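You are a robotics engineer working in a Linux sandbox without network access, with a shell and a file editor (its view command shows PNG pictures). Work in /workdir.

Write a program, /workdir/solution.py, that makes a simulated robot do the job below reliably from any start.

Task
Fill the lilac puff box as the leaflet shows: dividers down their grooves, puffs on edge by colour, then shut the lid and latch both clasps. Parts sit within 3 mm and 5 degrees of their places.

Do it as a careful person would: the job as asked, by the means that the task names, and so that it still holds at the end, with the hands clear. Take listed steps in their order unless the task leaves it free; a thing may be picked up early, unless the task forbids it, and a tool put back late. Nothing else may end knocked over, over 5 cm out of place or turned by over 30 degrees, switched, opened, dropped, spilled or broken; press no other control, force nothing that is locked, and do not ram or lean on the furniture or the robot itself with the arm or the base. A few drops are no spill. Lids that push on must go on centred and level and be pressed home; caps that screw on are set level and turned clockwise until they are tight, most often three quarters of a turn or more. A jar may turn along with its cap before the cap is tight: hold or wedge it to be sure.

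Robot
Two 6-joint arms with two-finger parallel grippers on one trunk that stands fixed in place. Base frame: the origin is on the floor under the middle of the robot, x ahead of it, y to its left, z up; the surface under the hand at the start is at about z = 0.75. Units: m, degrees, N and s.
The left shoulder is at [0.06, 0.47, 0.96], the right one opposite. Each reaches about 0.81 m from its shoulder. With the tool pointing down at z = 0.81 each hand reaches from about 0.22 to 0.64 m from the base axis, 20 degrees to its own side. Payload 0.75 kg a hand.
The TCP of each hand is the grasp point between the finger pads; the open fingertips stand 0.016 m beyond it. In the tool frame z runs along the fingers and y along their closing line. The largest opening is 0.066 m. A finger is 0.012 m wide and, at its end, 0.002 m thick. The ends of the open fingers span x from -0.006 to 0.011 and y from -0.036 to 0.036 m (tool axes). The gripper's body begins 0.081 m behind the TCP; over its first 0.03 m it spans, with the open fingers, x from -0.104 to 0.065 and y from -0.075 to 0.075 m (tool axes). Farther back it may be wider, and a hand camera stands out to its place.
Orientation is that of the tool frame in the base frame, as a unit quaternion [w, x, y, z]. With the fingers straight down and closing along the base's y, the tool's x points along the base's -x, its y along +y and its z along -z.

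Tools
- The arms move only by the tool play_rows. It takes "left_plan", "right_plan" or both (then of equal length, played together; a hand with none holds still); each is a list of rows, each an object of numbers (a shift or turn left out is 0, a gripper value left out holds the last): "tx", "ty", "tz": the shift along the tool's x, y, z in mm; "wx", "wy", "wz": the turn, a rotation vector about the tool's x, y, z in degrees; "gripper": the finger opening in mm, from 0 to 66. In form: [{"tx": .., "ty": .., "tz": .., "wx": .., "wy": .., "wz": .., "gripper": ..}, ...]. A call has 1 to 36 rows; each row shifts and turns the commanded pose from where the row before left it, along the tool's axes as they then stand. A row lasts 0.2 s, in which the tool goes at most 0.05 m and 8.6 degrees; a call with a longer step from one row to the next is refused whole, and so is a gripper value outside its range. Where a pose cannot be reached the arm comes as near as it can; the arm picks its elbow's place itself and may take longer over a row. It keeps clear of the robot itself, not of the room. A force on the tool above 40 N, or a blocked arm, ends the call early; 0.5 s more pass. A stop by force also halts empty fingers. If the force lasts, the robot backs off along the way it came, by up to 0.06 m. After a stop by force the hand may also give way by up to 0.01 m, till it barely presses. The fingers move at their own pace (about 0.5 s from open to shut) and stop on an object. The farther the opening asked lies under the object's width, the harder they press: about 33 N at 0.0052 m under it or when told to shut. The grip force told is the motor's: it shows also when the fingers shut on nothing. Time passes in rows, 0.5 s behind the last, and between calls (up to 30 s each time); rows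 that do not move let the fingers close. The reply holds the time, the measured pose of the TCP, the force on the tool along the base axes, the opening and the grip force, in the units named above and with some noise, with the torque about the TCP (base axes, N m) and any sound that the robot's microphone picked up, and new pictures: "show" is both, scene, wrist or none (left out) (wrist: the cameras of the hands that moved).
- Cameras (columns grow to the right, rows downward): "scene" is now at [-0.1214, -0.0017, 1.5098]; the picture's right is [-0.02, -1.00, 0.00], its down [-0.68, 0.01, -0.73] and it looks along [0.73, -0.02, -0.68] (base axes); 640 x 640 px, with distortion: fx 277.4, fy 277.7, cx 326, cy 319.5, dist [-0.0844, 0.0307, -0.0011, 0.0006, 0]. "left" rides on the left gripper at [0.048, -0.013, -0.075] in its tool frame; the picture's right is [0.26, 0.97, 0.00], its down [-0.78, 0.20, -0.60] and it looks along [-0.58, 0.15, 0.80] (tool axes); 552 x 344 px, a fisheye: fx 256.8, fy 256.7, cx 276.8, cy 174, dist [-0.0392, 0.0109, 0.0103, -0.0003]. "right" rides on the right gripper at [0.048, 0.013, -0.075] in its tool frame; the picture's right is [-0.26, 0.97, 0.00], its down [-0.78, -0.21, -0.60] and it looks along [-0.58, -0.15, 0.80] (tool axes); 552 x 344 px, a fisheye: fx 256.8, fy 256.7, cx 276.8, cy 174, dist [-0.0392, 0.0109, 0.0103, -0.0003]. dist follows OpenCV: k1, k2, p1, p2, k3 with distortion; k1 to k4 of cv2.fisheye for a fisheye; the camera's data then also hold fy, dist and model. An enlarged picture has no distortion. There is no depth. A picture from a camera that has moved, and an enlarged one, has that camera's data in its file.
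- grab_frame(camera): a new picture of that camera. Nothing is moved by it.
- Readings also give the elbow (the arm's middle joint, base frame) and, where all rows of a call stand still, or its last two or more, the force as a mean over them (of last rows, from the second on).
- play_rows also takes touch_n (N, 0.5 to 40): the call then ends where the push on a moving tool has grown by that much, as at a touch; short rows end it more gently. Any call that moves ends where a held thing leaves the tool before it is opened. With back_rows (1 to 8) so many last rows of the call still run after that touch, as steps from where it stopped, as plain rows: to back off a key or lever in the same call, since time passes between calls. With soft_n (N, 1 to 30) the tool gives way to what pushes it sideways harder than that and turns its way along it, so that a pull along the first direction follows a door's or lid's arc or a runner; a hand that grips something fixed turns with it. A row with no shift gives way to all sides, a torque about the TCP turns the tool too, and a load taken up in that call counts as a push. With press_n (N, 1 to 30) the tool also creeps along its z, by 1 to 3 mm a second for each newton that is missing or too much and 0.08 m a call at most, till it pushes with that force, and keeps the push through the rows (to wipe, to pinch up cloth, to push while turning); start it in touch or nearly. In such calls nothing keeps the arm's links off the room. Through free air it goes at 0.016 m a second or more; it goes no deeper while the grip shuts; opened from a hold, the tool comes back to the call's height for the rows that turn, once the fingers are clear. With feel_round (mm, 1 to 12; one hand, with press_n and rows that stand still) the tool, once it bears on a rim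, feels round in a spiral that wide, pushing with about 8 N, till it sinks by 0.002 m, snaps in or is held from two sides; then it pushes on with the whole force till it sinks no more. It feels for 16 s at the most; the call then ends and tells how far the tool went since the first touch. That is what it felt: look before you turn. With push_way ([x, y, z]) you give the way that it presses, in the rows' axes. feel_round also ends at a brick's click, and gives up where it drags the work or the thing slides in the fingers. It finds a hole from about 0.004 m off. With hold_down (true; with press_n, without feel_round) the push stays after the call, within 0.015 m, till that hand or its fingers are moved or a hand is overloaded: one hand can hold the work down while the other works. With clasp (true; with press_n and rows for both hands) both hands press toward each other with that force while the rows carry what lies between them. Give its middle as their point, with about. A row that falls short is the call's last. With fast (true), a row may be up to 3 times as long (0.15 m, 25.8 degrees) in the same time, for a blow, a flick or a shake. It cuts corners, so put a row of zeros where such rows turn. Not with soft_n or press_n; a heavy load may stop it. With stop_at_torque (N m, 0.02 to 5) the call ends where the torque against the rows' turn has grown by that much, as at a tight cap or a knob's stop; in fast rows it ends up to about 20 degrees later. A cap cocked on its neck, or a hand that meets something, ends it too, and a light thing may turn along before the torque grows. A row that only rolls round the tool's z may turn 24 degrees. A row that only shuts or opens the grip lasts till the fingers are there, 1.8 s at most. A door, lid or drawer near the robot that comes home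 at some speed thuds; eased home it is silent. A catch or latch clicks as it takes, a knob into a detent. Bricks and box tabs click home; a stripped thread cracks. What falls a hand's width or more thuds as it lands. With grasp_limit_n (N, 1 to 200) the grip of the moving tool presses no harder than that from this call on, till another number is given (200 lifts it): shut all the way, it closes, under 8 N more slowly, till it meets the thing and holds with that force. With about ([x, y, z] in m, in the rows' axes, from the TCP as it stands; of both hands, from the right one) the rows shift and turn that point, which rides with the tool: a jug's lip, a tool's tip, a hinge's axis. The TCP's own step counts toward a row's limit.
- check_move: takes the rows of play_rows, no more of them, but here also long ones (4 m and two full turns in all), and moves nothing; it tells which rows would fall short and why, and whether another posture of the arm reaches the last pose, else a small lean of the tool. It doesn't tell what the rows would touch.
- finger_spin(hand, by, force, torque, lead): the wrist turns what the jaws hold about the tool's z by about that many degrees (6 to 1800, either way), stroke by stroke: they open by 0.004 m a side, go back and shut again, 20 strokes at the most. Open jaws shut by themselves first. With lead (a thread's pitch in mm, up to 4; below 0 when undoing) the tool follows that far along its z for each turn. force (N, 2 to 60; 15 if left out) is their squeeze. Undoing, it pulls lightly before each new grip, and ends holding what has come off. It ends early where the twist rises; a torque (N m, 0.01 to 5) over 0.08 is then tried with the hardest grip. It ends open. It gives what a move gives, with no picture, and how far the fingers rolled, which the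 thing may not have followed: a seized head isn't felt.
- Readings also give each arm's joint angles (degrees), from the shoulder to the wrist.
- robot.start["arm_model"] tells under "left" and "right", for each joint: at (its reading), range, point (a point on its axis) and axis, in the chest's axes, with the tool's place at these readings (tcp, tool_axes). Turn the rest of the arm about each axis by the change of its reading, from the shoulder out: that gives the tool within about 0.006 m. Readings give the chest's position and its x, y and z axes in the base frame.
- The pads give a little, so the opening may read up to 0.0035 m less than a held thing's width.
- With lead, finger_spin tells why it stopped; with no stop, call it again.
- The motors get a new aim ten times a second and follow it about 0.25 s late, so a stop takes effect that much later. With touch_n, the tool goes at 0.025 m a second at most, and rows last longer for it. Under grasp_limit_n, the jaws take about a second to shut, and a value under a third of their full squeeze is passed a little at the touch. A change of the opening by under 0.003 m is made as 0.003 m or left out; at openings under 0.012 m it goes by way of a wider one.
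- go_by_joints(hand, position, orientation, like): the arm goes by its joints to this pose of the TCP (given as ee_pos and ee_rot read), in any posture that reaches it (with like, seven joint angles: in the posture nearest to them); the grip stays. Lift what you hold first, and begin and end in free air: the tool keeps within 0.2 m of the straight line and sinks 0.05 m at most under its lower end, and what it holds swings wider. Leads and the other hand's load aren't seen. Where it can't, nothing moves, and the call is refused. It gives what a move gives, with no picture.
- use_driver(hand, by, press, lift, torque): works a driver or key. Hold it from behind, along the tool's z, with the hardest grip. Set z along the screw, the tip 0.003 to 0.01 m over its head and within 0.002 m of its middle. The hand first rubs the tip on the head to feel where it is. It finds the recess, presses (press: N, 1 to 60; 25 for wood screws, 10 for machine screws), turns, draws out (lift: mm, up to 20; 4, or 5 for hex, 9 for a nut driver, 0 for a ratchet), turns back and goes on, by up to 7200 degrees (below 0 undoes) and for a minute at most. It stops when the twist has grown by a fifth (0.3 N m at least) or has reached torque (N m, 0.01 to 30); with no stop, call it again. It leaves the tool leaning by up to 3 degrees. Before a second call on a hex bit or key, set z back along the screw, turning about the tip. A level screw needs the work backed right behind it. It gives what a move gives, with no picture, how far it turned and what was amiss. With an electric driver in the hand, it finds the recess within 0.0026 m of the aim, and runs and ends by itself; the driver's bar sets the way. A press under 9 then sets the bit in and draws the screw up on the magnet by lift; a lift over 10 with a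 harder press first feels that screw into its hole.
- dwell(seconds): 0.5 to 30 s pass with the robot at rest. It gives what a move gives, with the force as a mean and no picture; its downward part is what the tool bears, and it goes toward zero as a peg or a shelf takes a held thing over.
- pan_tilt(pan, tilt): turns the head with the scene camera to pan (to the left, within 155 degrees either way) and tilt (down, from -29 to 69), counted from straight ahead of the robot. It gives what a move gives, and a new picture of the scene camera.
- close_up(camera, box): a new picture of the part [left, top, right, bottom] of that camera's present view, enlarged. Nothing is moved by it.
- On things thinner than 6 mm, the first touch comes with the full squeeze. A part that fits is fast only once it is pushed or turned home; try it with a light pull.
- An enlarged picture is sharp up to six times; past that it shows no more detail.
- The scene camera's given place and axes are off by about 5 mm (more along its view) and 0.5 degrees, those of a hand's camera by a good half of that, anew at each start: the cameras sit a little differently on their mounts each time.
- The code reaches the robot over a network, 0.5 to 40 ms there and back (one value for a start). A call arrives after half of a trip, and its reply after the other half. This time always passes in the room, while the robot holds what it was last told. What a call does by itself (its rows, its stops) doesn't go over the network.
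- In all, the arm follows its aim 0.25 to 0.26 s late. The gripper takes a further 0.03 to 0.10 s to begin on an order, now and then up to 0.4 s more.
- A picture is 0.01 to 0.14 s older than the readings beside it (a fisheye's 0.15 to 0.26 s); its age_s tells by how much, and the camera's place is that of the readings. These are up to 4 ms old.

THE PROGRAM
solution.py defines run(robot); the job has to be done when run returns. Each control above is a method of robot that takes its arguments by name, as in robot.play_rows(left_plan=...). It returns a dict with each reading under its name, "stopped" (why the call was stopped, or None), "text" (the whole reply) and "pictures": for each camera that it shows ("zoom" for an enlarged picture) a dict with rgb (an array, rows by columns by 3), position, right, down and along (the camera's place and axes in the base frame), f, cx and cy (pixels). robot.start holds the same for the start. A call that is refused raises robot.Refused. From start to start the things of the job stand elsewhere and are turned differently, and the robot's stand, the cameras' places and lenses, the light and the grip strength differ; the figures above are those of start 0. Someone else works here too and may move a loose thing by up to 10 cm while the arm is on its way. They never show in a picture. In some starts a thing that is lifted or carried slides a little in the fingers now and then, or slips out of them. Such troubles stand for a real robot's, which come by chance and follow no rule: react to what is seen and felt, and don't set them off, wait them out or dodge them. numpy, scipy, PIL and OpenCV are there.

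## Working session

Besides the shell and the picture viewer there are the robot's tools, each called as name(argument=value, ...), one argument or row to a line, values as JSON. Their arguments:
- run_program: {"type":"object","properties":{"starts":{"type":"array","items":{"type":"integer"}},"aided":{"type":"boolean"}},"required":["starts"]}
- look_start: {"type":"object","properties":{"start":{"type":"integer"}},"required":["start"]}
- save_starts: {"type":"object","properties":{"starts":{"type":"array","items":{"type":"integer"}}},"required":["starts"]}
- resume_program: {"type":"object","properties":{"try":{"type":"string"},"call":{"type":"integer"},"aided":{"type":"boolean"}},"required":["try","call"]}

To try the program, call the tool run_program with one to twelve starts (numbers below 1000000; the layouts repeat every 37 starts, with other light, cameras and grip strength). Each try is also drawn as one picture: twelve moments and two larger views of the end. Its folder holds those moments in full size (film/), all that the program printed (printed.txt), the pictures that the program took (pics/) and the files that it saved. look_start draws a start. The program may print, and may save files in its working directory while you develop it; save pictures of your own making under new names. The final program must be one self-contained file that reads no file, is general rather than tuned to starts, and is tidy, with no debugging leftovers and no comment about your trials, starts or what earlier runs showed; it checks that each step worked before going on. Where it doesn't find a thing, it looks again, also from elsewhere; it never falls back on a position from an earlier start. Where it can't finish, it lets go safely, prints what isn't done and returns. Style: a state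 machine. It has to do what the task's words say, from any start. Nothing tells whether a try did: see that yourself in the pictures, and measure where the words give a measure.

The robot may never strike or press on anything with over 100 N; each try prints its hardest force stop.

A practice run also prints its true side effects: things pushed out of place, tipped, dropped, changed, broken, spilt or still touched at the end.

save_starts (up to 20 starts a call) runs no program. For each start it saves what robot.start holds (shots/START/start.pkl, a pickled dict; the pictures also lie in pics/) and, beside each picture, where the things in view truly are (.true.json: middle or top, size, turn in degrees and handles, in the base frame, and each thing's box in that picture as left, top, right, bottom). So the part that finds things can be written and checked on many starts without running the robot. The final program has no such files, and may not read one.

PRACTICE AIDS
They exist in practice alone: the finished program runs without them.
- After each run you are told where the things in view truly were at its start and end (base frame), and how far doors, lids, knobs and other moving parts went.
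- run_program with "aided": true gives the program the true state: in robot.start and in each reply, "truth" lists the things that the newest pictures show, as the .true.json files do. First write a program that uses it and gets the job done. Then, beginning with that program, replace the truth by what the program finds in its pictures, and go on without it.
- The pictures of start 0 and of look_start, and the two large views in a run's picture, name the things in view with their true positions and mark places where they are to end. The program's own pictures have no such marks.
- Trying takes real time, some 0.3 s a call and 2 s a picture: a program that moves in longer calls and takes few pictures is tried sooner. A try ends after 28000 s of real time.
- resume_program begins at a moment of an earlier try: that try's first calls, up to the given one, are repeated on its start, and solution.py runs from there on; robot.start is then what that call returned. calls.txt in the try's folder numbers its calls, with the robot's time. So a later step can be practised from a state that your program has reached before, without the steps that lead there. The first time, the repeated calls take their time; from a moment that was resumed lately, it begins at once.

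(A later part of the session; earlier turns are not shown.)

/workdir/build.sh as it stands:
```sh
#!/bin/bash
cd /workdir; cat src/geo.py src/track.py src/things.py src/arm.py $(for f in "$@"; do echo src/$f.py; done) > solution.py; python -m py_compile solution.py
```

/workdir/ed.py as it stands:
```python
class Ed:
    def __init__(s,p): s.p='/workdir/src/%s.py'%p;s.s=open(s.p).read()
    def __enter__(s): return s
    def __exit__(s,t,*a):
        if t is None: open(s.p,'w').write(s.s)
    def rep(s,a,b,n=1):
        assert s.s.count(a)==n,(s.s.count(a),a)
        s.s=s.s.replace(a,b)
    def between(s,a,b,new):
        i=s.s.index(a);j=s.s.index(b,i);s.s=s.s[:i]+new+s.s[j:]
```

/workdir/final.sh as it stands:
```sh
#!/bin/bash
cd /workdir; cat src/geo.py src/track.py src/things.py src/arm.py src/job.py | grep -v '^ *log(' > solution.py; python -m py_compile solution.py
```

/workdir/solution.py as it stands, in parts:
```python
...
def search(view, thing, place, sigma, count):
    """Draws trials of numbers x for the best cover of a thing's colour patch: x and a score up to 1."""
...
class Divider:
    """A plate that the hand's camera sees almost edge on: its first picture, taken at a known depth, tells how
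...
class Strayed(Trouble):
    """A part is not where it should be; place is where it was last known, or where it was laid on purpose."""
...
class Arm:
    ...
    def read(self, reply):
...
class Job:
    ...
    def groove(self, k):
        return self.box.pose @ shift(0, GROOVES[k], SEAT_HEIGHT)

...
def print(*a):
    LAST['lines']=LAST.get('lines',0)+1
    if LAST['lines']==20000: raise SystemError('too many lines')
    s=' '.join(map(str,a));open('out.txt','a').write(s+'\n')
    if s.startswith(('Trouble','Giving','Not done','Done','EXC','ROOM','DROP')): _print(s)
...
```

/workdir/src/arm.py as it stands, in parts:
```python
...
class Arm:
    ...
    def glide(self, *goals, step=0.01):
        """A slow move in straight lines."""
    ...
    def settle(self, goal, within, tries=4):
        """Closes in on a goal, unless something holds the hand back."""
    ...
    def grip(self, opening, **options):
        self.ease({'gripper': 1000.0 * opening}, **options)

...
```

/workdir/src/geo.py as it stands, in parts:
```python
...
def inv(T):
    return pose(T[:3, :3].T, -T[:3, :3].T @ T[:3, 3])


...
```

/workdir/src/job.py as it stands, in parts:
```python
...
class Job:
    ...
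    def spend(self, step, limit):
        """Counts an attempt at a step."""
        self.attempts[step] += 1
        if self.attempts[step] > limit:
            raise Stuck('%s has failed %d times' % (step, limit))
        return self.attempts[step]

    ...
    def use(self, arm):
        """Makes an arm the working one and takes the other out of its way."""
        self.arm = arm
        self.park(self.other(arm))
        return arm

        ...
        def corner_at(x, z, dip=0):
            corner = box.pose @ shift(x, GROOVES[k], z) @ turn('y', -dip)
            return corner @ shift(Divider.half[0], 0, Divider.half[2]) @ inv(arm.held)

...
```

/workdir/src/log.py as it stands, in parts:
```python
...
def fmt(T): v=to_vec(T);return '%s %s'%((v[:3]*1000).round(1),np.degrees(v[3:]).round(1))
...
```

```bash
cd /workdir && cp -r src old/src_069 && python - <<'P'
from ed import Ed
with Ed('things') as e:
    e.rep("""    play = later_play = np.r_[0.002, 0.0007, 0.002, np.radians([1.5, 0.01, 1.5]), 0.1]
""","""    play = later_play = np.r_[0.002, 0.0007, 0.002, np.radians([1.5, 0.01, 1.5]), 0.1]
    twists, good_share = (), 0.6
""")
with Ed('job') as e:
    e.rep('''        """The near corner dips in first and draws the box along, so that the far one clears the far rim."""
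        arm, box, k = self.use(self.arm), self.box, self.goal
        self.spend('setting in divider %d' % k, 8)
''','''        """The near corner dips in first and draws the box along, so that the far one clears the far rim.
        After two misses it draws less, and after three the other hand takes the divider in a fresh grip."""
        arm, box, k = self.use(self.arm), self.box, self.goal
        turn_no = self.spend('setting in divider %d' % k, 11) % 4
        if turn_no == 0:
            return self.pass_divider
        drawn = -0.0474 if turn_no == 3 else -0.0494
''')
    e.rep("corner_at(-0.0492, 0.0505, 7), step=0.003)","corner_at(drawn + 0.0002, 0.0505, 7), step=0.003)")
    e.rep("arm.settle(corner_at(-0.0494, 0.0505, 7), 0.0018, 2)","arm.settle(corner_at(drawn, 0.0505, 7), 0.0018, 2)")
    e.rep("fmt(inv(corner_at(-0.0494, 0.0505, 7) @ arm.held)","fmt(inv(corner_at(drawn, 0.0505, 7) @ arm.held)")
    e.rep("arm.glide(corner_at(-0.0494, 0.045, 2.5), step=0.003)","arm.glide(corner_at(drawn, 0.045, 2.5), step=0.003)")
    e.rep('''        the far finger, to keep the near one low on the clasp, where it has the most leverage."""''','''        the far finger, to keep the near one low on the clasp, where it has the most leverage. Then the grip slackens,
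        and the hand backs off to where it began, until the far finger is clear of the lid."""''')
P
./build.sh job log; cat src/log.py | sed -n 1,179p | head -120
```

```text
# ======== dev logging layer
import pickle,traceback
np.set_printoptions(precision=2,suppress=True,linewidth=200)
LOG=[];LAST={}
def fmt(T): v=to_vec(T);return '%s %s'%((v[:3]*1000).round(1),np.degrees(v[3:]).round(1))
_print=print
def print(*a):
    LAST['lines']=LAST.get('lines',0)+1
    if LAST['lines']==20000: raise SystemError('too many lines')
    s=' '.join(map(str,a));open('out.txt','a').write(s+'\n')
    if s.startswith(('Trouble','Giving','Not done','Done','EXC','ROOM','DROP')): _print(s)
log=print
Arm.force=property(lambda a:np.array(a.reply.get(a.name+'_mean force',a.reply[a.name+'_force']),float))
_fi=Fit.__init__
def _fit(self,*a,**k): _fi(self,*a,**k);LAST['fit']=self;LAST.get('fits',[]).append(self)
Fit.__init__=_fit
def _entry(a,v):
    if not hasattr(v,'no'):
        v.no=len(LOG);v.im=np.clip(v.rgb[:,:,::-1]*(190/v.white.max()),0,255).astype(np.uint8).copy()
        LOG.append(dict(arm=a.name,state=LAST.get('state'),jpg=cv2.imencode('.jpg',v.rgb,[1,97,cv2.IMWRITE_JPEG_SAMPLING_FACTOR,cv2.IMWRITE_JPEG_SAMPLING_FACTOR_444])[1],cast=v.cast,f=v.f,c=v.c,tool=a.tool,mount=a.mount,q=a.q,base=a.base,offset=a.offset,width=a.width,part=a.part and a.part.name,held0=a.held,poses={t.name:t.pose for t in LAST['things']},dividers=set(LAST['things'][0].dividers),lid=LAST['things'][0].lid))
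    return LOG[v.no]
def _mark(v,col):
    f=LAST['fit']
    for p,k in zip(v.pixels(apply(f.T,f.found[:,:3])),f.met):
        if abs(p).max()<3000: cv2.circle(v.im,(int(p[0]*16),int(p[1]*16)),14,col if k else (0,0,255),-1,cv2.LINE_AA,4)
    cv2.imwrite('d%03d.jpg'%v.no,v.im)
_loc=Arm.locate
def _locate(a,th,v,**k):
    e=_entry(a,v);LAST['fits']=[];ok=_loc(a,th,v,**k);F=LAST.pop('fits');f=LAST['fit']=max(F,key=lambda f:(f.share+(f.lesser_share(6,7) if th.name=='box' else f.share))*min(f.count,40));e.update(T=f.T,thing=th.name,pose=th.pose,tool1=a.tool,ok=ok);_mark(v,(0,160,0))
    print('  %d'%v.no,a.name[0],th.name,'ok' if ok else 'NO','W%d'%len(F) if len(F)>1 else '','s %.2f n %d b %.2f'%(f.share,f.count,f.lesser_share(6,7)),'moved',(f.x[6:]*[1000,1000,57]).round(1),'tip',fmt(inv(th.pose)@a.tool@TIP@DOWN));return ok
Arm.locate=_locate
_ins=Arm.inspect
def _inspect(a,v):
    e=_entry(a,v);h=a.held;_ins(a,v);ok=a.trust==1;f=LAST['fit'];e['held']=a.held;_mark(v,(255,100,0))
    print('  %d    held'%v.no,'ok' if ok else 'NO %.2f'%a.trust,'s %.2f n %d'%(f.share,f.count),'by',fmt(inv(h)@a.held),'at',fmt(inv(LAST['things'][0].pose)@a.tool@a.held));return ok
Arm.inspect=_inspect
_sp=Arm.spot
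def _spot(a,part,guesses,v,*r,**k):
    e=_entry(a,v);LAST['fits']=[];T=_sp(a,part,guesses,v,*r,**k);fits=LAST.pop('fits')
    if not fits: print('  %d    spot'%v.no,'no guess');cv2.imwrite('d%03d.jpg'%v.no,v.im);return T
    f=LAST['fit']=max(fits,key=lambda f:f.share*(f.count>=15));e.setdefault('spots',[]).append((part.name,guesses[0],T));_mark(v,(255,0,255))
    print('  %d    spot'%v.no,part.name,'s %.2f n %d'%(f.share,f.count),T is not None and fmt(inv(guesses[0])@T));return T
Arm.spot=_spot
_ma=LooseDivider.match
def _match(part,v,*r):
    q,P=_ma(part,v,*r)
    if 'job' in LAST and LAST['state']=='pick_divider':
        a=LAST['job'].arm
        e=_entry(a,v);e.setdefault('matches',[]).append((v.T,r,q,P));_mark(v,(255,0,255));print('  %d    match'%v.no)
    return q,P
LooseDivider.match=_match
_ia=LooseDivider.in_the_air
def _air(part,v,g):
    P=_ia(part,v,g);_entry(LAST['job'].other(LAST['job'].arm),v).update(camera=v.T,guess=g)
    for Q,c in((g,(0,200,255)),(P,(255,0,255))):
        if Q is not None: cv2.polylines(v.im,[np.rint(v.project(apply(Q,part.corners)).clip(-3000,3000)).astype(np.int32)],True,c,1,cv2.LINE_AA)
    cv2.imwrite('d%03d.jpg'%v.no,v.im);print('  %d    air'%v.no);return P
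LooseDivider.in_the_air=_air
_si=LooseDivider.sightings
def _sightings(part,views,seats):
    R=list(_si(part,views,seats))
    for v in views:
        _entry(LAST['job'].arm,v).update(camera=v.T,seats=seats)
        for q,P in sorted(R,key=lambda r:-r[0])[:3][::-1]:
            uv=v.project(apply(P,part.corners));cv2.polylines(v.im,[np.rint(uv.clip(-3000,3000)).astype(np.int32)],True,(255,0,255) if q==max(r[0] for r in R) else (0,200,255),1,cv2.LINE_AA)
        cv2.imwrite('d%03d.jpg'%v.no,v.im)
    print('  %d %d    sightings'%(views[0].no,views[1].no),sorted([round(float(r[0]),2) for r in R])[::-1][:6]);return R
LooseDivider.sightings=_sightings
def _snap(job):
    d={k:v for k,v in job.__dict__.items() if k not in('robot','arms','left','right','arm','scene','first_scene')}
    d['armstate']={a.name:{k:v for k,v in a.__dict__.items() if k not in('robot','reply','lens')} for a in job.arms};d['armname']=getattr(job,'arm',job.left).name
    return d
def _plain(o):
    if isinstance(o,np.ndarray): return ('nd',o.round(6).tolist())
    if isinstance(o,(np.floating,np.integer,np.bool_)): return o.item()
    if isinstance(o,Counter): return ('counter',dict(o))
    if isinstance(o,dict): return {k:_plain(v) for k,v in o.items()}
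    if isinstance(o,list): return [_plain(v) for v in o]
    if isinstance(o,(Box,Rack,Tray,Puff,Divider,Strayed)): return ('obj',type(o).__name__,{k:_plain(v) for k,v in o.__dict__.items() if k not in('rim','lid_rim','ribs')})
    return o
def _unplain(o):
    if isinstance(o,tuple) and o and o[0]=='nd': return np.array(o[1])
    if isinstance(o,tuple) and o and o[0]=='counter': return Counter(o[1])
    if isinstance(o,tuple) and o and o[0]=='obj':
        c=globals()[o[1]];x=c() if c in(Box,Rack,Tray) else c.__new__(c);x.__dict__.update(_unplain(o[2]));return x
    if isinstance(o,dict): return {k:_unplain(v) for k,v in o.items()}
    if isinstance(o,list): return [_unplain(v) for v in o]
    return o
class _Count:
    def __init__(s,r,n): s.r=r;s.n=n;s.Refused=r.Refused;s.start=r.start;s.clock=0
    def __getattr__(s,k):
        f=getattr(s.r,k)
        def g(**kw):
            s.n+=1;r=f(**kw);s.clock=r.get('clock',s.clock)
            if r.get('truth'): LAST['truth']=r['truth']
            if r.get('heard'): print('  heard',r['heard'])
            if r.get('stopped'): print('  stopped',r['stopped'])
            return r
        return g
def _wrap(name):
    f=getattr(Job,name)
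    def g(job):
        LAST['state']=name;r=job.robot;LAST['n']=LAST.get('n',0)+1
        if LAST['n']>700: raise SystemError('too many states')
        if name!='choose': print('STATE',name,'call',r.n,'t %.0f'%r.clock,'goal',job.goal)
        if name in('shut_lid','latch','finish'): trace(r,name)
        open('states.txt','a').write(repr((r.n,name,_plain(_snap(job))))+'\n')
        return f(job)
    setattr(Job,name,g)
for _n in 'regroup make_room leave_divider check_puffs begin survey choose finish fetch_divider seat_divider fetch_puff pass_puff pass_divider seat_puff drop_puff lift_misplaced shut_lid latch find_puff find_divider scan_table pick_puff pick_divider lay_aside'.split():
    if hasattr(Job,_n): _wrap(_n)
_fot=find_on_table
def find_on_table(v,t,o):
    T=_fot(v,t,o);cv2.imwrite('s%03d.jpg'%len(LOG),np.clip(v.rgb[:,:,::-1]*(190/v.white.max()),0,255).astype(np.uint8));print('  survey',t.name,T is not None and fmt(T));return T
def _score(robot):
    t=robot.grab_frame(camera='scene')['truth'];t=t['things'] if isinstance(t,dict) else t
    d=np.array([x['centre'] for x in t if x['name']=='divider']);b=[x for x in t if 'box' in x['name']][0]
    B=flat_pose(*b['centre'][:2],0.781,b['yaw']+90)@shift(0.0021)
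    if len(d)==5 and abs(apply(inv(B),d)[:,0]).max()<0.003:
```

run_program(
  starts=[508,509,506,507],
  aided=true,
)

```text
start 508: the program ran to its end; ended at 1495 s after 1118 calls; force stops 0; side effects: none; picture: runs/070_start508/film.png
truly, at the start (base frame, m): lilac puff box middle [0.479, 0.048, 0.779], turned -67.0 degrees; divider middle [0.508, 0.426, 0.785], turned -96.0 degrees; divider middle [0.503, 0.388, 0.785], turned -96.0 degrees; divider middle [0.499, 0.351, 0.785], turned -96.0 degrees; divider middle [0.495, 0.313, 0.785], turned -96.0 degrees; divider middle [0.491, 0.275, 0.785], turned -96.0 degrees; brown cushion puff middle [0.461, -0.193, 0.785], turned -9.0 degrees; brown cushion puff middle [0.515, -0.359, 0.785], turned -9.0 degrees; purple cushion puff middle [0.365, -0.283, 0.785], turned -9.0 degrees; purple cushion puff middle [0.532, -0.257, 0.785], turned -9.0 degrees; pink cushion puff middle [0.436, -0.347, 0.785], turned -9.0 degrees; pink cushion puff middle [0.382, -0.18, 0.785], turned -9.0 degrees; yellow cushion puff middle [0.453, -0.244, 0.785], turned -9.0 degrees; yellow cushion puff middle [0.523, -0.308, 0.785], turned -9.0 degrees; green cushion puff middle [0.374, -0.232, 0.785], turned -9.0 degrees; green cushion puff middle [0.444, -0.296, 0.785], turned -9.0 degrees
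truly, at the end (base frame, m): lilac puff box middle [0.416, 0.055, 0.779], turned -55.0 degrees; divider middle [0.367, 0.128, 0.781], turned -55.0 degrees; divider middle [0.418, 0.056, 0.781], turned -55.0 degrees; divider middle [0.393, 0.092, 0.781], turned -55.0 degrees; divider middle [0.443, 0.021, 0.781], turned -55.0 degrees; divider middle [0.468, -0.015, 0.781], turned -55.0 degrees; brown cushion puff middle [0.357, 0.138, 0.781], turned 36.0 degrees; brown cushion puff middle [0.347, 0.152, 0.781], turned 35.0 degrees; purple cushion puff middle [0.374, 0.118, 0.781], turned 36.0 degrees; purple cushion puff middle [0.383, 0.104, 0.781], turned 36.0 degrees; pink cushion puff middle [0.41, 0.068, 0.781], turned 36.0 degrees; pink cushion puff middle [0.4, 0.081, 0.781], turned 36.0 degrees; yellow cushion puff middle [0.424, 0.045, 0.781], turned 35.0 degrees; yellow cushion puff middle [0.435, 0.03, 0.781], turned 35.0 degrees; green cushion puff middle [0.45, 0.01, 0.781], turned 36.0 degrees; green cushion puff middle [0.46, -0.007, 0.781], turned 35.0 degrees
Trouble: the yellow puff was missed by the fingers
Trouble: the blue puff has left the fingers
Done: the box is filled, shut and latched.
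Done score: n 15 worst P0 2.6 P1 2.6 P9 2.3 yaw 1

start 509: the program ran to its end; ended at 1436 s after 974 calls; force stops 0; side effects: none; picture: runs/070_start509/film.png
truly, at the start (base frame, m): lilac puff box middle [0.46, 0.022, 0.779], turned -68.0 degrees; divider middle [0.493, 0.379, 0.785], turned -123.0 degrees; divider middle [0.472, 0.348, 0.785], turned -123.0 degrees; divider middle [0.451, 0.316, 0.785], turned -123.0 degrees; divider middle [0.43, 0.284, 0.785], turned -123.0 degrees; divider middle [0.409, 0.253, 0.785], turned -123.0 degrees; brown cushion puff middle [0.469, -0.204, 0.785], turned -9.0 degrees; brown cushion puff middle [0.522, -0.371, 0.785], turned -9.0 degrees; purple cushion puff middle [0.373, -0.293, 0.785], turned -9.0 degrees; purple cushion puff middle [0.539, -0.268, 0.785], turned -9.0 degrees; pink cushion puff middle [0.444, -0.358, 0.785], turned -9.0 degrees; pink cushion puff middle [0.39, -0.191, 0.785], turned -9.0 degrees; yellow cushion puff middle [0.46, -0.255, 0.785], turned -9.0 degrees; yellow cushion puff middle [0.531, -0.319, 0.785], turned -9.0 degrees; green cushion puff middle [0.381, -0.242, 0.785], turned -9.0 degrees; green cushion puff middle [0.452, -0.306, 0.785], turned -9.0 degrees
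truly, at the end (base frame, m): lilac puff box middle [0.452, 0.04, 0.779], turned -66.0 degrees; divider middle [0.42, 0.121, 0.781], turned -66.0 degrees; divider middle [0.437, 0.081, 0.781], turned -66.0 degrees; divider middle [0.455, 0.04, 0.781], turned -66.0 degrees; divider middle [0.472, 0.0, 0.781], turned 114.0 degrees; divider middle [0.49, -0.04, 0.781], turned -66.0 degrees; brown cushion puff middle [0.413, 0.133, 0.781], turned 24.0 degrees; brown cushion puff middle [0.406, 0.148, 0.781], turned 24.0 degrees; purple cushion puff middle [0.431, 0.092, 0.781], turned 24.0 degrees; purple cushion puff middle [0.423, 0.11, 0.781], turned 24.0 degrees; pink cushion puff middle [0.441, 0.068, 0.781], turned 24.0 degrees; pink cushion puff middle [0.449, 0.052, 0.781], turned 24.0 degrees; yellow cushion puff middle [0.46, 0.028, 0.781], turned 24.0 degrees; yellow cushion puff middle [0.467, 0.012, 0.781], turned 24.0 degrees; green cushion puff middle [0.478, -0.013, 0.781], turned 23.0 degrees; green cushion puff middle [0.485, -0.029, 0.781], turned 24.0 degrees
Trouble: the purple puff has left the fingers
Done: the box is filled, shut and latched.
Done score: n 15 worst P0 1.8 P2 1.7 P8 1.5 yaw 1

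start 506: the program ran to its end; ended at 1238 s after 881 calls; force stops 0; side effects: none; picture: runs/070_start506/film.png
truly, at the start (base frame, m): lilac puff box middle [0.518, 0.149, 0.779], turned -84.0 degrees; divider middle [0.556, 0.535, 0.785], turned -115.0 degrees; divider middle [0.54, 0.501, 0.785], turned -115.0 degrees; divider middle [0.524, 0.467, 0.785], turned -115.0 degrees; divider middle [0.508, 0.432, 0.785], turned -115.0 degrees; divider middle [0.491, 0.398, 0.785], turned -115.0 degrees; brown cushion puff middle [0.476, -0.066, 0.785], turned -5.0 degrees; brown cushion puff middle [0.541, -0.229, 0.785], turned -5.0 degrees; purple cushion puff middle [0.386, -0.162, 0.785], turned -5.0 degrees; purple cushion puff middle [0.551, -0.125, 0.785], turned -5.0 degrees; pink cushion puff middle [0.461, -0.221, 0.785], turned -5.0 degrees; pink cushion puff middle [0.396, -0.058, 0.785], turned -5.0 degrees; yellow cushion puff middle [0.471, -0.117, 0.785], turned -5.0 degrees; yellow cushion puff middle [0.546, -0.177, 0.785], turned -5.0 degrees; green cushion puff middle [0.391, -0.11, 0.785], turned -5.0 degrees; green cushion puff middle [0.466, -0.169, 0.785], turned -5.0 degrees
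truly, at the end (base frame, m): lilac puff box middle [0.514, 0.149, 0.779], turned -87.0 degrees; divider middle [0.512, 0.236, 0.781], turned -87.0 degrees; divider middle [0.514, 0.192, 0.781], turned -87.0 degrees; divider middle [0.517, 0.149, 0.781], turned -87.0 degrees; divider middle [0.519, 0.105, 0.781], turned -87.0 degrees; divider middle [0.521, 0.062, 0.781], turned -87.0 degrees; brown cushion puff middle [0.511, 0.25, 0.781], turned 3.0 degrees; brown cushion puff middle [0.51, 0.267, 0.781], turned 2.0 degrees; purple cushion puff middle [0.514, 0.206, 0.781], turned 2.0 degrees; purple cushion puff middle [0.513, 0.224, 0.781], turned 2.0 degrees; pink cushion puff middle [0.515, 0.18, 0.781], turned 3.0 degrees; pink cushion puff middle [0.517, 0.163, 0.781], turned 2.0 degrees; yellow cushion puff middle [0.519, 0.117, 0.781], turned 2.0 degrees; yellow cushion puff middle [0.518, 0.135, 0.781], turned 3.0 degrees; green cushion puff middle [0.521, 0.074, 0.781], turned 2.0 degrees; green cushion puff middle [0.52, 0.092, 0.781], turned 1.0 degrees
Done: the box is filled, shut and latched.
Done score: n 15 worst P5 1.7 P7 1.6 P6 1.3 yaw 2

start 507: the program ran to its end; ended at 1631 s after 1145 calls; force stops 0; side effects: none; picture: runs/070_start507/film.png
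truly, at the start (base frame, m): lilac puff box middle [0.352, -0.03, 0.779], turned -76.0 degrees; divider middle [0.432, 0.37, 0.785], turned -88.0 degrees; divider middle [0.433, 0.332, 0.785], turned -88.0 degrees; divider middle [0.434, 0.294, 0.785], turned -88.0 degrees; divider middle [0.435, 0.256, 0.785], turned -88.0 degrees; divider middle [0.436, 0.219, 0.785], turned -88.0 degrees; brown cushion puff middle [0.353, -0.267, 0.785], turned 21.0 degrees; brown cushion puff middle [0.483, -0.385, 0.785], turned 21.0 degrees; purple cushion puff middle [0.315, -0.393, 0.785], turned 21.0 degrees; purple cushion puff middle [0.446, -0.287, 0.785], turned 21.0 degrees; pink cushion puff middle [0.408, -0.413, 0.785], turned 21.0 degrees; pink cushion puff middle [0.278, -0.295, 0.785], turned 21.0 degrees; yellow cushion puff middle [0.371, -0.316, 0.785], turned 21.0 degrees; yellow cushion puff middle [0.465, -0.336, 0.785], turned 21.0 degrees; green cushion puff middle [0.297, -0.344, 0.785], turned 21.0 degrees; green cushion puff middle [0.39, -0.364, 0.785], turned 21.0 degrees
truly, at the end (base frame, m): lilac puff box middle [0.35, -0.022, 0.779], turned -71.0 degrees; divider middle [0.324, 0.062, 0.781], turned -71.0 degrees; divider middle [0.338, 0.021, 0.781], turned -71.0 degrees; divider middle [0.353, -0.021, 0.781], turned -71.0 degrees; divider middle [0.367, -0.062, 0.781], turned -71.0 degrees; divider middle [0.381, -0.104, 0.781], turned -71.0 degrees; brown cushion puff middle [0.314, 0.09, 0.781], turned 20.0 degrees; brown cushion puff middle [0.319, 0.074, 0.781], turned 20.0 degrees; purple cushion puff middle [0.328, 0.049, 0.781], turned -160.0 degrees; purple cushion puff middle [0.333, 0.033, 0.781], turned 20.0 degrees;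 pink cushion puff middle [0.346, -0.01, 0.781], turned 19.0 degrees; pink cushion puff middle [0.342, 0.008, 0.781], turned 19.0 degrees; yellow cushion puff middle [0.356, -0.034, 0.781], turned 19.0 degrees; yellow cushion puff middle [0.362, -0.05, 0.781], turned 19.0 degrees; green cushion puff middle [0.376, -0.093, 0.781], turned -160.0 degrees; green cushion puff middle [0.371, -0.074, 0.781], turned -161.0 degrees
Trouble: the purple puff has left the fingers
Done: the box is filled, shut and latched.
Done score: n 15 worst P5 2.3 P0 1.3 P9 1.3 yaw 1
```

```bash
cd /workdir && grep -n "box ok\|box NO\|survey\|STATE" runs/070_start508/out.txt | awk '/STATE|survey/ || /moved/' | head -70 | cut -c1-150
```

```text
1:STATE begin call 0 t 0 goal None
2:STATE survey call 0 t 0 goal None
3:  survey tray [ 444.5 -263.7  750. ] [ 0.   0.  -8.8]
4:  survey box [468.9  49.1 750. ] [ 0.   0.  23.6]
5:  survey rack [493.8 355.5 750. ] [ 0.   0.  -6.2]
6:STATE fetch_divider call 4 t 10 goal None
7:  0 l box ok W3 s 0.98 n 184 b 0.96 moved [14.1  1.1  1.3] tip [-24.8  40.8 220.3] [  1.8 -15.5  -4.4]
11:STATE seat_divider call 17 t 31 goal 2
12:  4 l box ok  s 0.75 n 121 b 0.54 moved [-0.9  0.3 -0.2] tip [ -1.9  -1.  122.4] [  0.  -27.   -0.3]
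14:  5 l box ok  s 0.80 n 94 b 0.61 moved [ 1.8  0.2 -0.2] tip [  3.7  -0.6 103.7] [ -0.  -27.7   1.3]
17:  6 l box ok  s 0.70 n 51 b 0.59 moved [ 0.2 -0.7  0.1] tip [-0.9  0.1 82.6] [ -0.4 -22.5   0.8]
22:STATE leave_divider call 29 t 50 goal 2
23:  7 l box ok  s 0.80 n 74 b 0.67 moved [0.5 0.7 0.2] tip [ 3.8 61.2 86. ] [ -0.2 -19.6   0. ]
25:STATE fetch_divider call 33 t 55 goal 2
26:  8 r box ok W3 s 0.96 n 88 b 0.92 moved [-4.5  4.3  0.1] tip [-97.6 -52.  217.4] [-2.2 -7.7 -0. ]
27:  9 r box ok  s 0.88 n 164 b 0.77 moved [ 1.8  0.6 -0.5] tip [ -1.5   1.6 120.5] [  0.8 -32.   -0.2]
28:  10 r box ok  s 0.62 n 73 b 0.54 moved [ 1.  -1.4  0.2] tip [-1.6  0.6 67.7] [ -0.2 -31.8  -0. ]
29:STATE seat_divider call 46 t 78 goal 4
30:  11 r box ok  s 0.92 n 123 b 0.83 moved [-1.1  1.2 -0.4] tip [  5.4 -91.3 123.4] [  0.3 -39.5  -0.1]
32:  12 r box ok  s 0.82 n 89 b 0.67 moved [ 1.1  2.  -0.2] tip [ -0.7 -88.9 105.1] [  0.6 -37.6  -0.4]
35:  13 r box ok  s 0.72 n 70 b 0.66 moved [-3.5  0.4 -1.1] tip [ -0.4 -88.9  83.3] [  0.6 -33.5   0.8]
40:STATE leave_divider call 57 t 94 goal 4
41:  14 r box ok  s 0.73 n 55 b 0.70 moved [-0.6 -2.5  0.5] tip [   0.6 -149.9   83.3] [ -0.8 -30.9  -0.5]
43:STATE fetch_divider call 61 t 100 goal 4
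46:STATE seat_divider call 71 t 115 goal 2
47:  17 l box ok W3 s 0.76 n 113 b 0.61 moved [ 3.1 -4.8  0.4] tip [-10.8   0.8 122.4] [  0.2 -17.9  -0.5]
49:  18 l box ok  s 0.87 n 92 b 0.80 moved [ 1.4 -0.5 -0.1] tip [  2.8   2.2 105.8] [ -0.2 -19.6   0.5]
52:  19 l box ok  s 0.77 n 41 b 0.67 moved [-0.1 -0.   0.1] tip [-2.2  0.3 83.8] [ -0.2 -14.5   0.4]
57:STATE leave_divider call 87 t 139 goal 2
58:  20 l box ok  s 0.75 n 53 b 0.57 moved [-1.8 -0.1  0.1] tip [-0.8 59.4 87.4] [ -0.5 -10.8  -0.3]
60:STATE fetch_divider call 91 t 144 goal 2
61:  21 r box ok W3 s 0.88 n 166 b 0.78 moved [-1.2  7.  -0.3] tip [ -2.6  -3.7 123.7] [  0.  -27.2   0.5]
62:  22 r box ok  s 0.68 n 74 b 0.61 moved [ 0.1 -1.7  0.2] tip [ 1.2 -0.9 70.3] [ -0.3 -28.   -0.2]
63:STATE seat_divider call 102 t 163 goal 3
64:  23 r box ok  s 0.85 n 138 b 0.82 moved [-1.4  2.1 -0.5] tip [  4.1 -50.7 122.4] [  0.3 -35.1  -0.2]
66:  24 r box ok  s 0.73 n 96 b 0.65 moved [-0.  -1.4  0.3] tip [  0.4 -42.9 103.3] [ -0.2 -33.7  -0.4]
69:  25 r box ok  s 0.67 n 69 b 0.62 moved [-1.7  0.  -0.3] tip [ -0.2 -44.4  84.2] [  0.4 -29.6   0.1]
74:STATE leave_divider call 113 t 182 goal 3
75:  26 r box ok  s 0.75 n 74 b 0.67 moved [-1.1  0.3 -0.3] tip [   4.7 -105.1   81.5] [  0.6 -26.7  -0.7]
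77:STATE fetch_divider call 117 t 186 goal 3
80:STATE seat_divider call 128 t 204 goal 2
81:  29 l box ok W3 s 0.82 n 128 b 0.64 moved [ 3.3 -4.6  0.6] tip [ -4.2   4.6 123.3] [  0.5 -18.9  -1.1]
83:  30 l box ok  s 0.76 n 84 b 0.59 moved [ 1.8 -0.7 -0.1] tip [  2.1   1.2 105.8] [ -0.3 -19.4   0.6]
86:  31 l box ok  s 0.66 n 41 b 0.56 moved [ 1.4  0.4 -0.1] tip [-1.9  0.4 88.9] [ -0.3 -15.1   0.3]
89:STATE seat_divider call 138 t 218 goal 2
90:STATE pass_divider call 138 t 218 goal 2
95:STATE pass_divider call 152 t 253 goal 2
100:STATE seat_divider call 166 t 284 goal 1
101:  36 l box NO  s 0.06 n 11 b 0.08 moved [ 0.6  2.3 -0.3] tip [  0.7  39.9 124.2] [  2.4 -23.8  -0.8]
102:  37 l box ok W3 s 0.85 n 127 b 0.82 moved [-78.1   2.7   9.4] tip [ 64.9  21.2 229. ] [-1.8 -9.5 -9.7]
103:  38 l box ok  s 0.83 n 138 b 0.70 moved [-0.5  1.1 -0.2] tip [  2.2  42.9 120.4] [  3.6 -23.9  -1. ]
105:  39 l box ok  s 0.84 n 87 b 0.74 moved [ 0.9 -0.1 -0. ] tip [  1.   43.3 103.3] [  3.4 -24.4  -1. ]
108:  40 l box ok  s 0.79 n 54 b 0.72 moved [-0.   0.1 -0. ] tip [-1.8 41.3 84.2] [  2.5 -19.9  -0.7]
113:STATE leave_divider call 184 t 310 goal 1
114:  41 l box ok  s 0.75 n 48 b 0.61 moved [ 0.6  0.7 -0.4] tip [  2.9 105.6  82.6] [  3.1 -17.1  -0.5]
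116:STATE fetch_divider call 188 t 316 goal 1
119:STATE seat_divider call 196 t 327 goal 2
120:  44 l box ok  s 0.79 n 134 b 0.61 moved [-1.6 -1.6  0.4] tip [ -3.2   2.9 120.3] [ -0.1 -18.3  -1. ]
122:  45 l box ok  s 0.67 n 78 b 0.47 moved [-0.7 -0.5  0. ] tip [ -1.1   0.4 104.3] [ -0.2 -18.5   0.1]
125:  46 l box ok  s 0.61 n 39 b 0.49 moved [ 1.   0.9 -0.1] tip [-3.6 -0.3 85.4] [  0.2 -15.1   0.8]
130:STATE leave_divider call 211 t 351 goal 2
131:  47 l box ok  s 0.66 n 53 b 0.49 moved [-1.7  2.3  0.2] tip [-5.  59.  87.4] [ -0.1 -11.2  -0. ]
133:STATE fetch_divider call 215 t 356 goal 2
136:STATE seat_divider call 225 t 370 goal 0
137:  50 l box ok  s 0.79 n 106 b 0.60 moved [ 1.9 -3.4 -0. ] tip [ -5.8  90.6 122. ] [ -0.5 -19.3  -0.7]
139:  51 l box ok  s 0.77 n 67 b 0.64 moved [-0.4 -1.2 -0.1] tip [  1.7  87.9 102.2] [ -0.1 -18.6   1. ]
142:  52 l box ok  s 0.68 n 39 b 0.59 moved [-0.6 -0.6  0.2] tip [-1.8 87.8 81.3] [ -0.1 -14.    0.6]
147:STATE leave_divider call 237 t 390 goal 0
148:  53 l box ok  s 0.69 n 31 b 0.64 moved [ 1.2 -1.2 -0.1] tip [ -1.  145.7  88.8] [ -0.3 -11.7   0.7]
150:STATE make_room call 241 t 395 goal 0
```

```bash
cd /workdir && python t73.py 070 2>&1 | tail -30; cat runs/070_start508/printed.txt | head
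```

```text
070/506 0 l 10 box   0   3 dP  -0.3 drift    9  -4 click 63/3 61/4 61/6 61/6 61/10 61/10 61/13 60/16 61/7 61/3 z 48.6
070/506 1 l 10 box  -1   4 dP   0.5 drift    6  -5 click 63/4 63/2 62/6 62/5 62/10 62/10 61/12 61/15 61/7 61/3 z 49.5
070/507 0 l 10 box   0   3 dP  -0.6 drift    2  -3 click 63/3 62/5 62/6 62/8 61/8 61/12 61/13 61/12 60/16 60/9 61/3 z 50.3
070/507 1 r 10 box   1  -4 dP   0.1 drift    9   4 click 63/1 61/8 61/6 61/6 61/9 61/13 61/12 61/12 61/7 61/2 z 49.2
070/508 0 l 10 box   8  15 dP  -0.7 drift    0  -1 click 63/3 63/5 63/5 62/9 62/8 60/10 60/13 59/14 57/16 56/19 55/18 53/19 51/20 46/16 47/8 47/5 z 50.8
070/508 1 r 10 box   9   9 dP  -0.5 drift    8   2 click 62/2 60/12 60/7 60/7 60/9 58/6 57/2 z 51.3
070/509 0 l 10 box   7  10 dP  -0.5 drift    1  -0 click 63/3 63/5 63/5 63/9 63/8 62/10 62/13 62/16 61/16 61/20 60/19 60/19 59/22 58/23 50/27 50/8 51/4 z 53.2
070/509 1 r 10 box   2   0 dP  -0.2 drift    4   1 click 62/2 61/4 61/6 61/6 61/10 61/9 61/12 61/6 61/4 z 50.2
Trouble: the yellow puff was missed by the fingers
Trouble: the blue puff has left the fingers
Done: the box is filled, shut and latched.
Done score: n 15 worst P0 2.6 P1 2.6 P9 2.3 yaw 1
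```

```bash
cd /workdir && sed -n 80,102p runs/070_start508/out.txt | cut -c1-190; python - <<'P'
from ed import Ed
with Ed('job') as e:
    e.rep("turn_no = self.spend('setting in divider %d' % k, 11) % 4","turn_no = self.spend('setting in a divider', 11) % 4")
    e.rep("""            raise Strayed(Divider(), self.groove(k), 'does not show in its groove')
""","""            raise Strayed(Divider(), self.groove(k), 'does not show in its groove')
        del self.attempts['setting in a divider']
""")
P
./final.sh; wc -l solution.py; awk 'length>125' solution.py; python -m pyflakes solution.py 2>&1 | head
```

```text
STATE seat_divider call 128 t 204 goal 2
  29 l box ok W3 s 0.82 n 128 b 0.64 moved [ 3.3 -4.6  0.6] tip [ -4.2   4.6 123.3] [  0.5 -18.9  -1.1]
  29    held ok s 1.00 n 91 by [ 0.4  0.2 -0. ] [-0.  -0.3 -0.2] at [ -3.3   4.9 112.7] [ 0.6 -7.  -1.2]
  30 l box ok  s 0.76 n 84 b 0.59 moved [ 1.8 -0.7 -0.1] tip [  2.1   1.2 105.8] [ -0.3 -19.4   0.6]
  30    held ok s 0.95 n 89 by [-0.   0.   0.2] [ 0. -0.  0.] at [ 3.   1.3 95.5] [-0.4 -7.6  0.3]
    drawn [ 0.6  1.  -2.9] [ 0.1 -0.2  0.2]
  31 l box ok  s 0.66 n 41 b 0.56 moved [ 1.4  0.4 -0.1] tip [-1.9  0.4 88.9] [ -0.3 -15.1   0.3]
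  31    held ok s 0.87 n 81 by [-0.  -0.   0.3] [-0. -0.  0.] at [-1.9  0.5 78.9] [-0.3 -3.2  0. ]
    ends [-45.26   0.37  18.41  44.6    0.4   23.5 ]
STATE seat_divider call 138 t 218 goal 2
STATE pass_divider call 138 t 218 goal 2
  32    air
    offered [-4.2 -7.  12.8] [ 1.  -4.8 -2.4]
  33    held NO 0.35 s 0.32 n 28 by [0. 0. 0.] [0. 0. 0.] at [-70.7  -5.5 252.5] [  66.9   64.  -100.3]
    carry right [7.6 0.  8.8] [  0. -14.   0.] {0: 0.09806047965301001, 1: 0.07356695803782609, 2: 0.05116719111131418}
STATE pass_divider call 152 t 253 goal 2
  34    air
    offered [-4.2  0.8 12.9] [-4.  -2.2 -2.7]
  35    held ok s 0.84 n 94 by [-7.1  0.9 -0.2] [-3.   2.6  0.8] at [-143.9 -113.4  246.5] [-57.5  61.   51.8]
    carry left [ 1.9 -1.4  9.1] [  2.9 -17.1  -1.2] {0: 0.0, 1: 0.0, 2: 0.007226490009649922}
STATE seat_divider call 166 t 284 goal 1
  36 l box NO  s 0.06 n 11 b 0.08 moved [ 0.6  2.3 -0.3] tip [  0.7  39.9 124.2] [  2.4 -23.8  -0.8]
  37 l box ok W3 s 0.85 n 127 b 0.82 moved [-78.1   2.7   9.4] tip [ 64.9  21.2 229. ] [-1.8 -9.5 -9.7]
2492 solution.py
python3.13: No module named pyflakes
```

```bash
cd /workdir && cat > chk.py <<'P'
import ast,re,collections
src=open('solution.py').read();t=ast.parse(src)
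words=collections.Counter(re.findall(r'[A-Za-z_]\w*',src))
print('once:',[n for n in {x.name for x in ast.walk(t) if isinstance(x,(ast.FunctionDef,ast.ClassDef))} if words[n]<2])
st={x.id for x in ast.walk(t) if isinstance(x,ast.Name) and isinstance(x.ctx,ast.Store)}
print('names once:',[n for n in st if words[n]<2])
at={x.attr for x in ast.walk(t) if isinstance(x,ast.Attribute) and isinstance(x.ctx,ast.Store)}
ld={x.attr for x in ast.walk(t) if isinstance(x,ast.Attribute) and isinstance(x.ctx,ast.Load)}
print('attrs never read:',at-ld)
for f in ast.walk(t):
    if isinstance(f,ast.FunctionDef):
        s={x.id for x in ast.walk(f) if isinstance(x,ast.Name) and isinstance(x.ctx,ast.Store)}
        l={x.id for x in ast.walk(f) if isinstance(x,ast.Name) and isinstance(x.ctx,ast.Load)}
        a={x.arg for x in f.args.args}
        if (s|a)-l-{'_','self'}: print(f.name,(s|a)-l-{'_','self'})
for x in t.body:
    if isinstance(x,(ast.Import,ast.ImportFrom)):
        for n in x.names:
            if words[(n.asname or n.name)]<2: print('import',n.name)
print([l for l in src.split('\n') if re.search(r'\blog\(|fmt\(|open\(|truth|start \d|TODO',l)])
P
python chk.py; sed -n 1,60p solution.py
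```

```text
once: []
names once: []
attrs never read: set()
gap {'at'}
['        return np.log(self.smooth / self.white + 0.025).astype(np.float32)', '        shade = np.log(self.grey + 0.025).astype(np.float32)']
"""Fills the lilac puff box as its leaflet shows, shuts its lid and latches its clasps.

The head camera finds the box, the dividers' rack and the puffs' tray. From there on, line models that are fitted
to the hands' pictures tell where the things, the held part and the hand itself are. Job is the state machine.
Lengths are in metres; a thing's frame has x away from the robot, y to its left and z up.
"""
from collections import Counter
from contextlib import suppress
from functools import cached_property
from itertools import product

import cv2
import numpy as np
from scipy.optimize import linear_sum_assignment
from scipy.spatial.transform import Rotation as Rot


# ---------------------------------------------------------------- rigid motions

def rot(axis, degrees):
    i, j = {'x': (1, 2), 'y': (2, 0), 'z': (0, 1)}[axis]
    R = np.eye(3)
    R[i, i] = R[j, j] = np.cos(np.radians(degrees))
    R[j, i] = np.sin(np.radians(degrees))
    R[i, j] = -R[j, i]
    return R


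def pose(R=np.eye(3), p=(0, 0, 0)):
    T = np.eye(4)
    T[:3, :3] = R
    T[:3, 3] = p
    return T


def shift(x=0.0, y=0.0, z=0.0):
    return pose(p=(x, y, z))


def turn(axis, degrees):
    return pose(rot(axis, degrees))


def inv(T):
    return pose(T[:3, :3].T, -T[:3, :3].T @ T[:3, 3])


def apply(T, points):
    return np.asarray(points, float) @ T[:3, :3].T + T[:3, 3]


def from_vec(v):
    """Pose from three shifts (m) and a rotation vector (rad)."""
    return pose(Rot.from_rotvec(v[3:6]).as_matrix(), v[:3])


def to_vec(T):
    return np.r_[T[:3, 3], Rot.from_matrix(T[:3, :3]).as_rotvec()]
```

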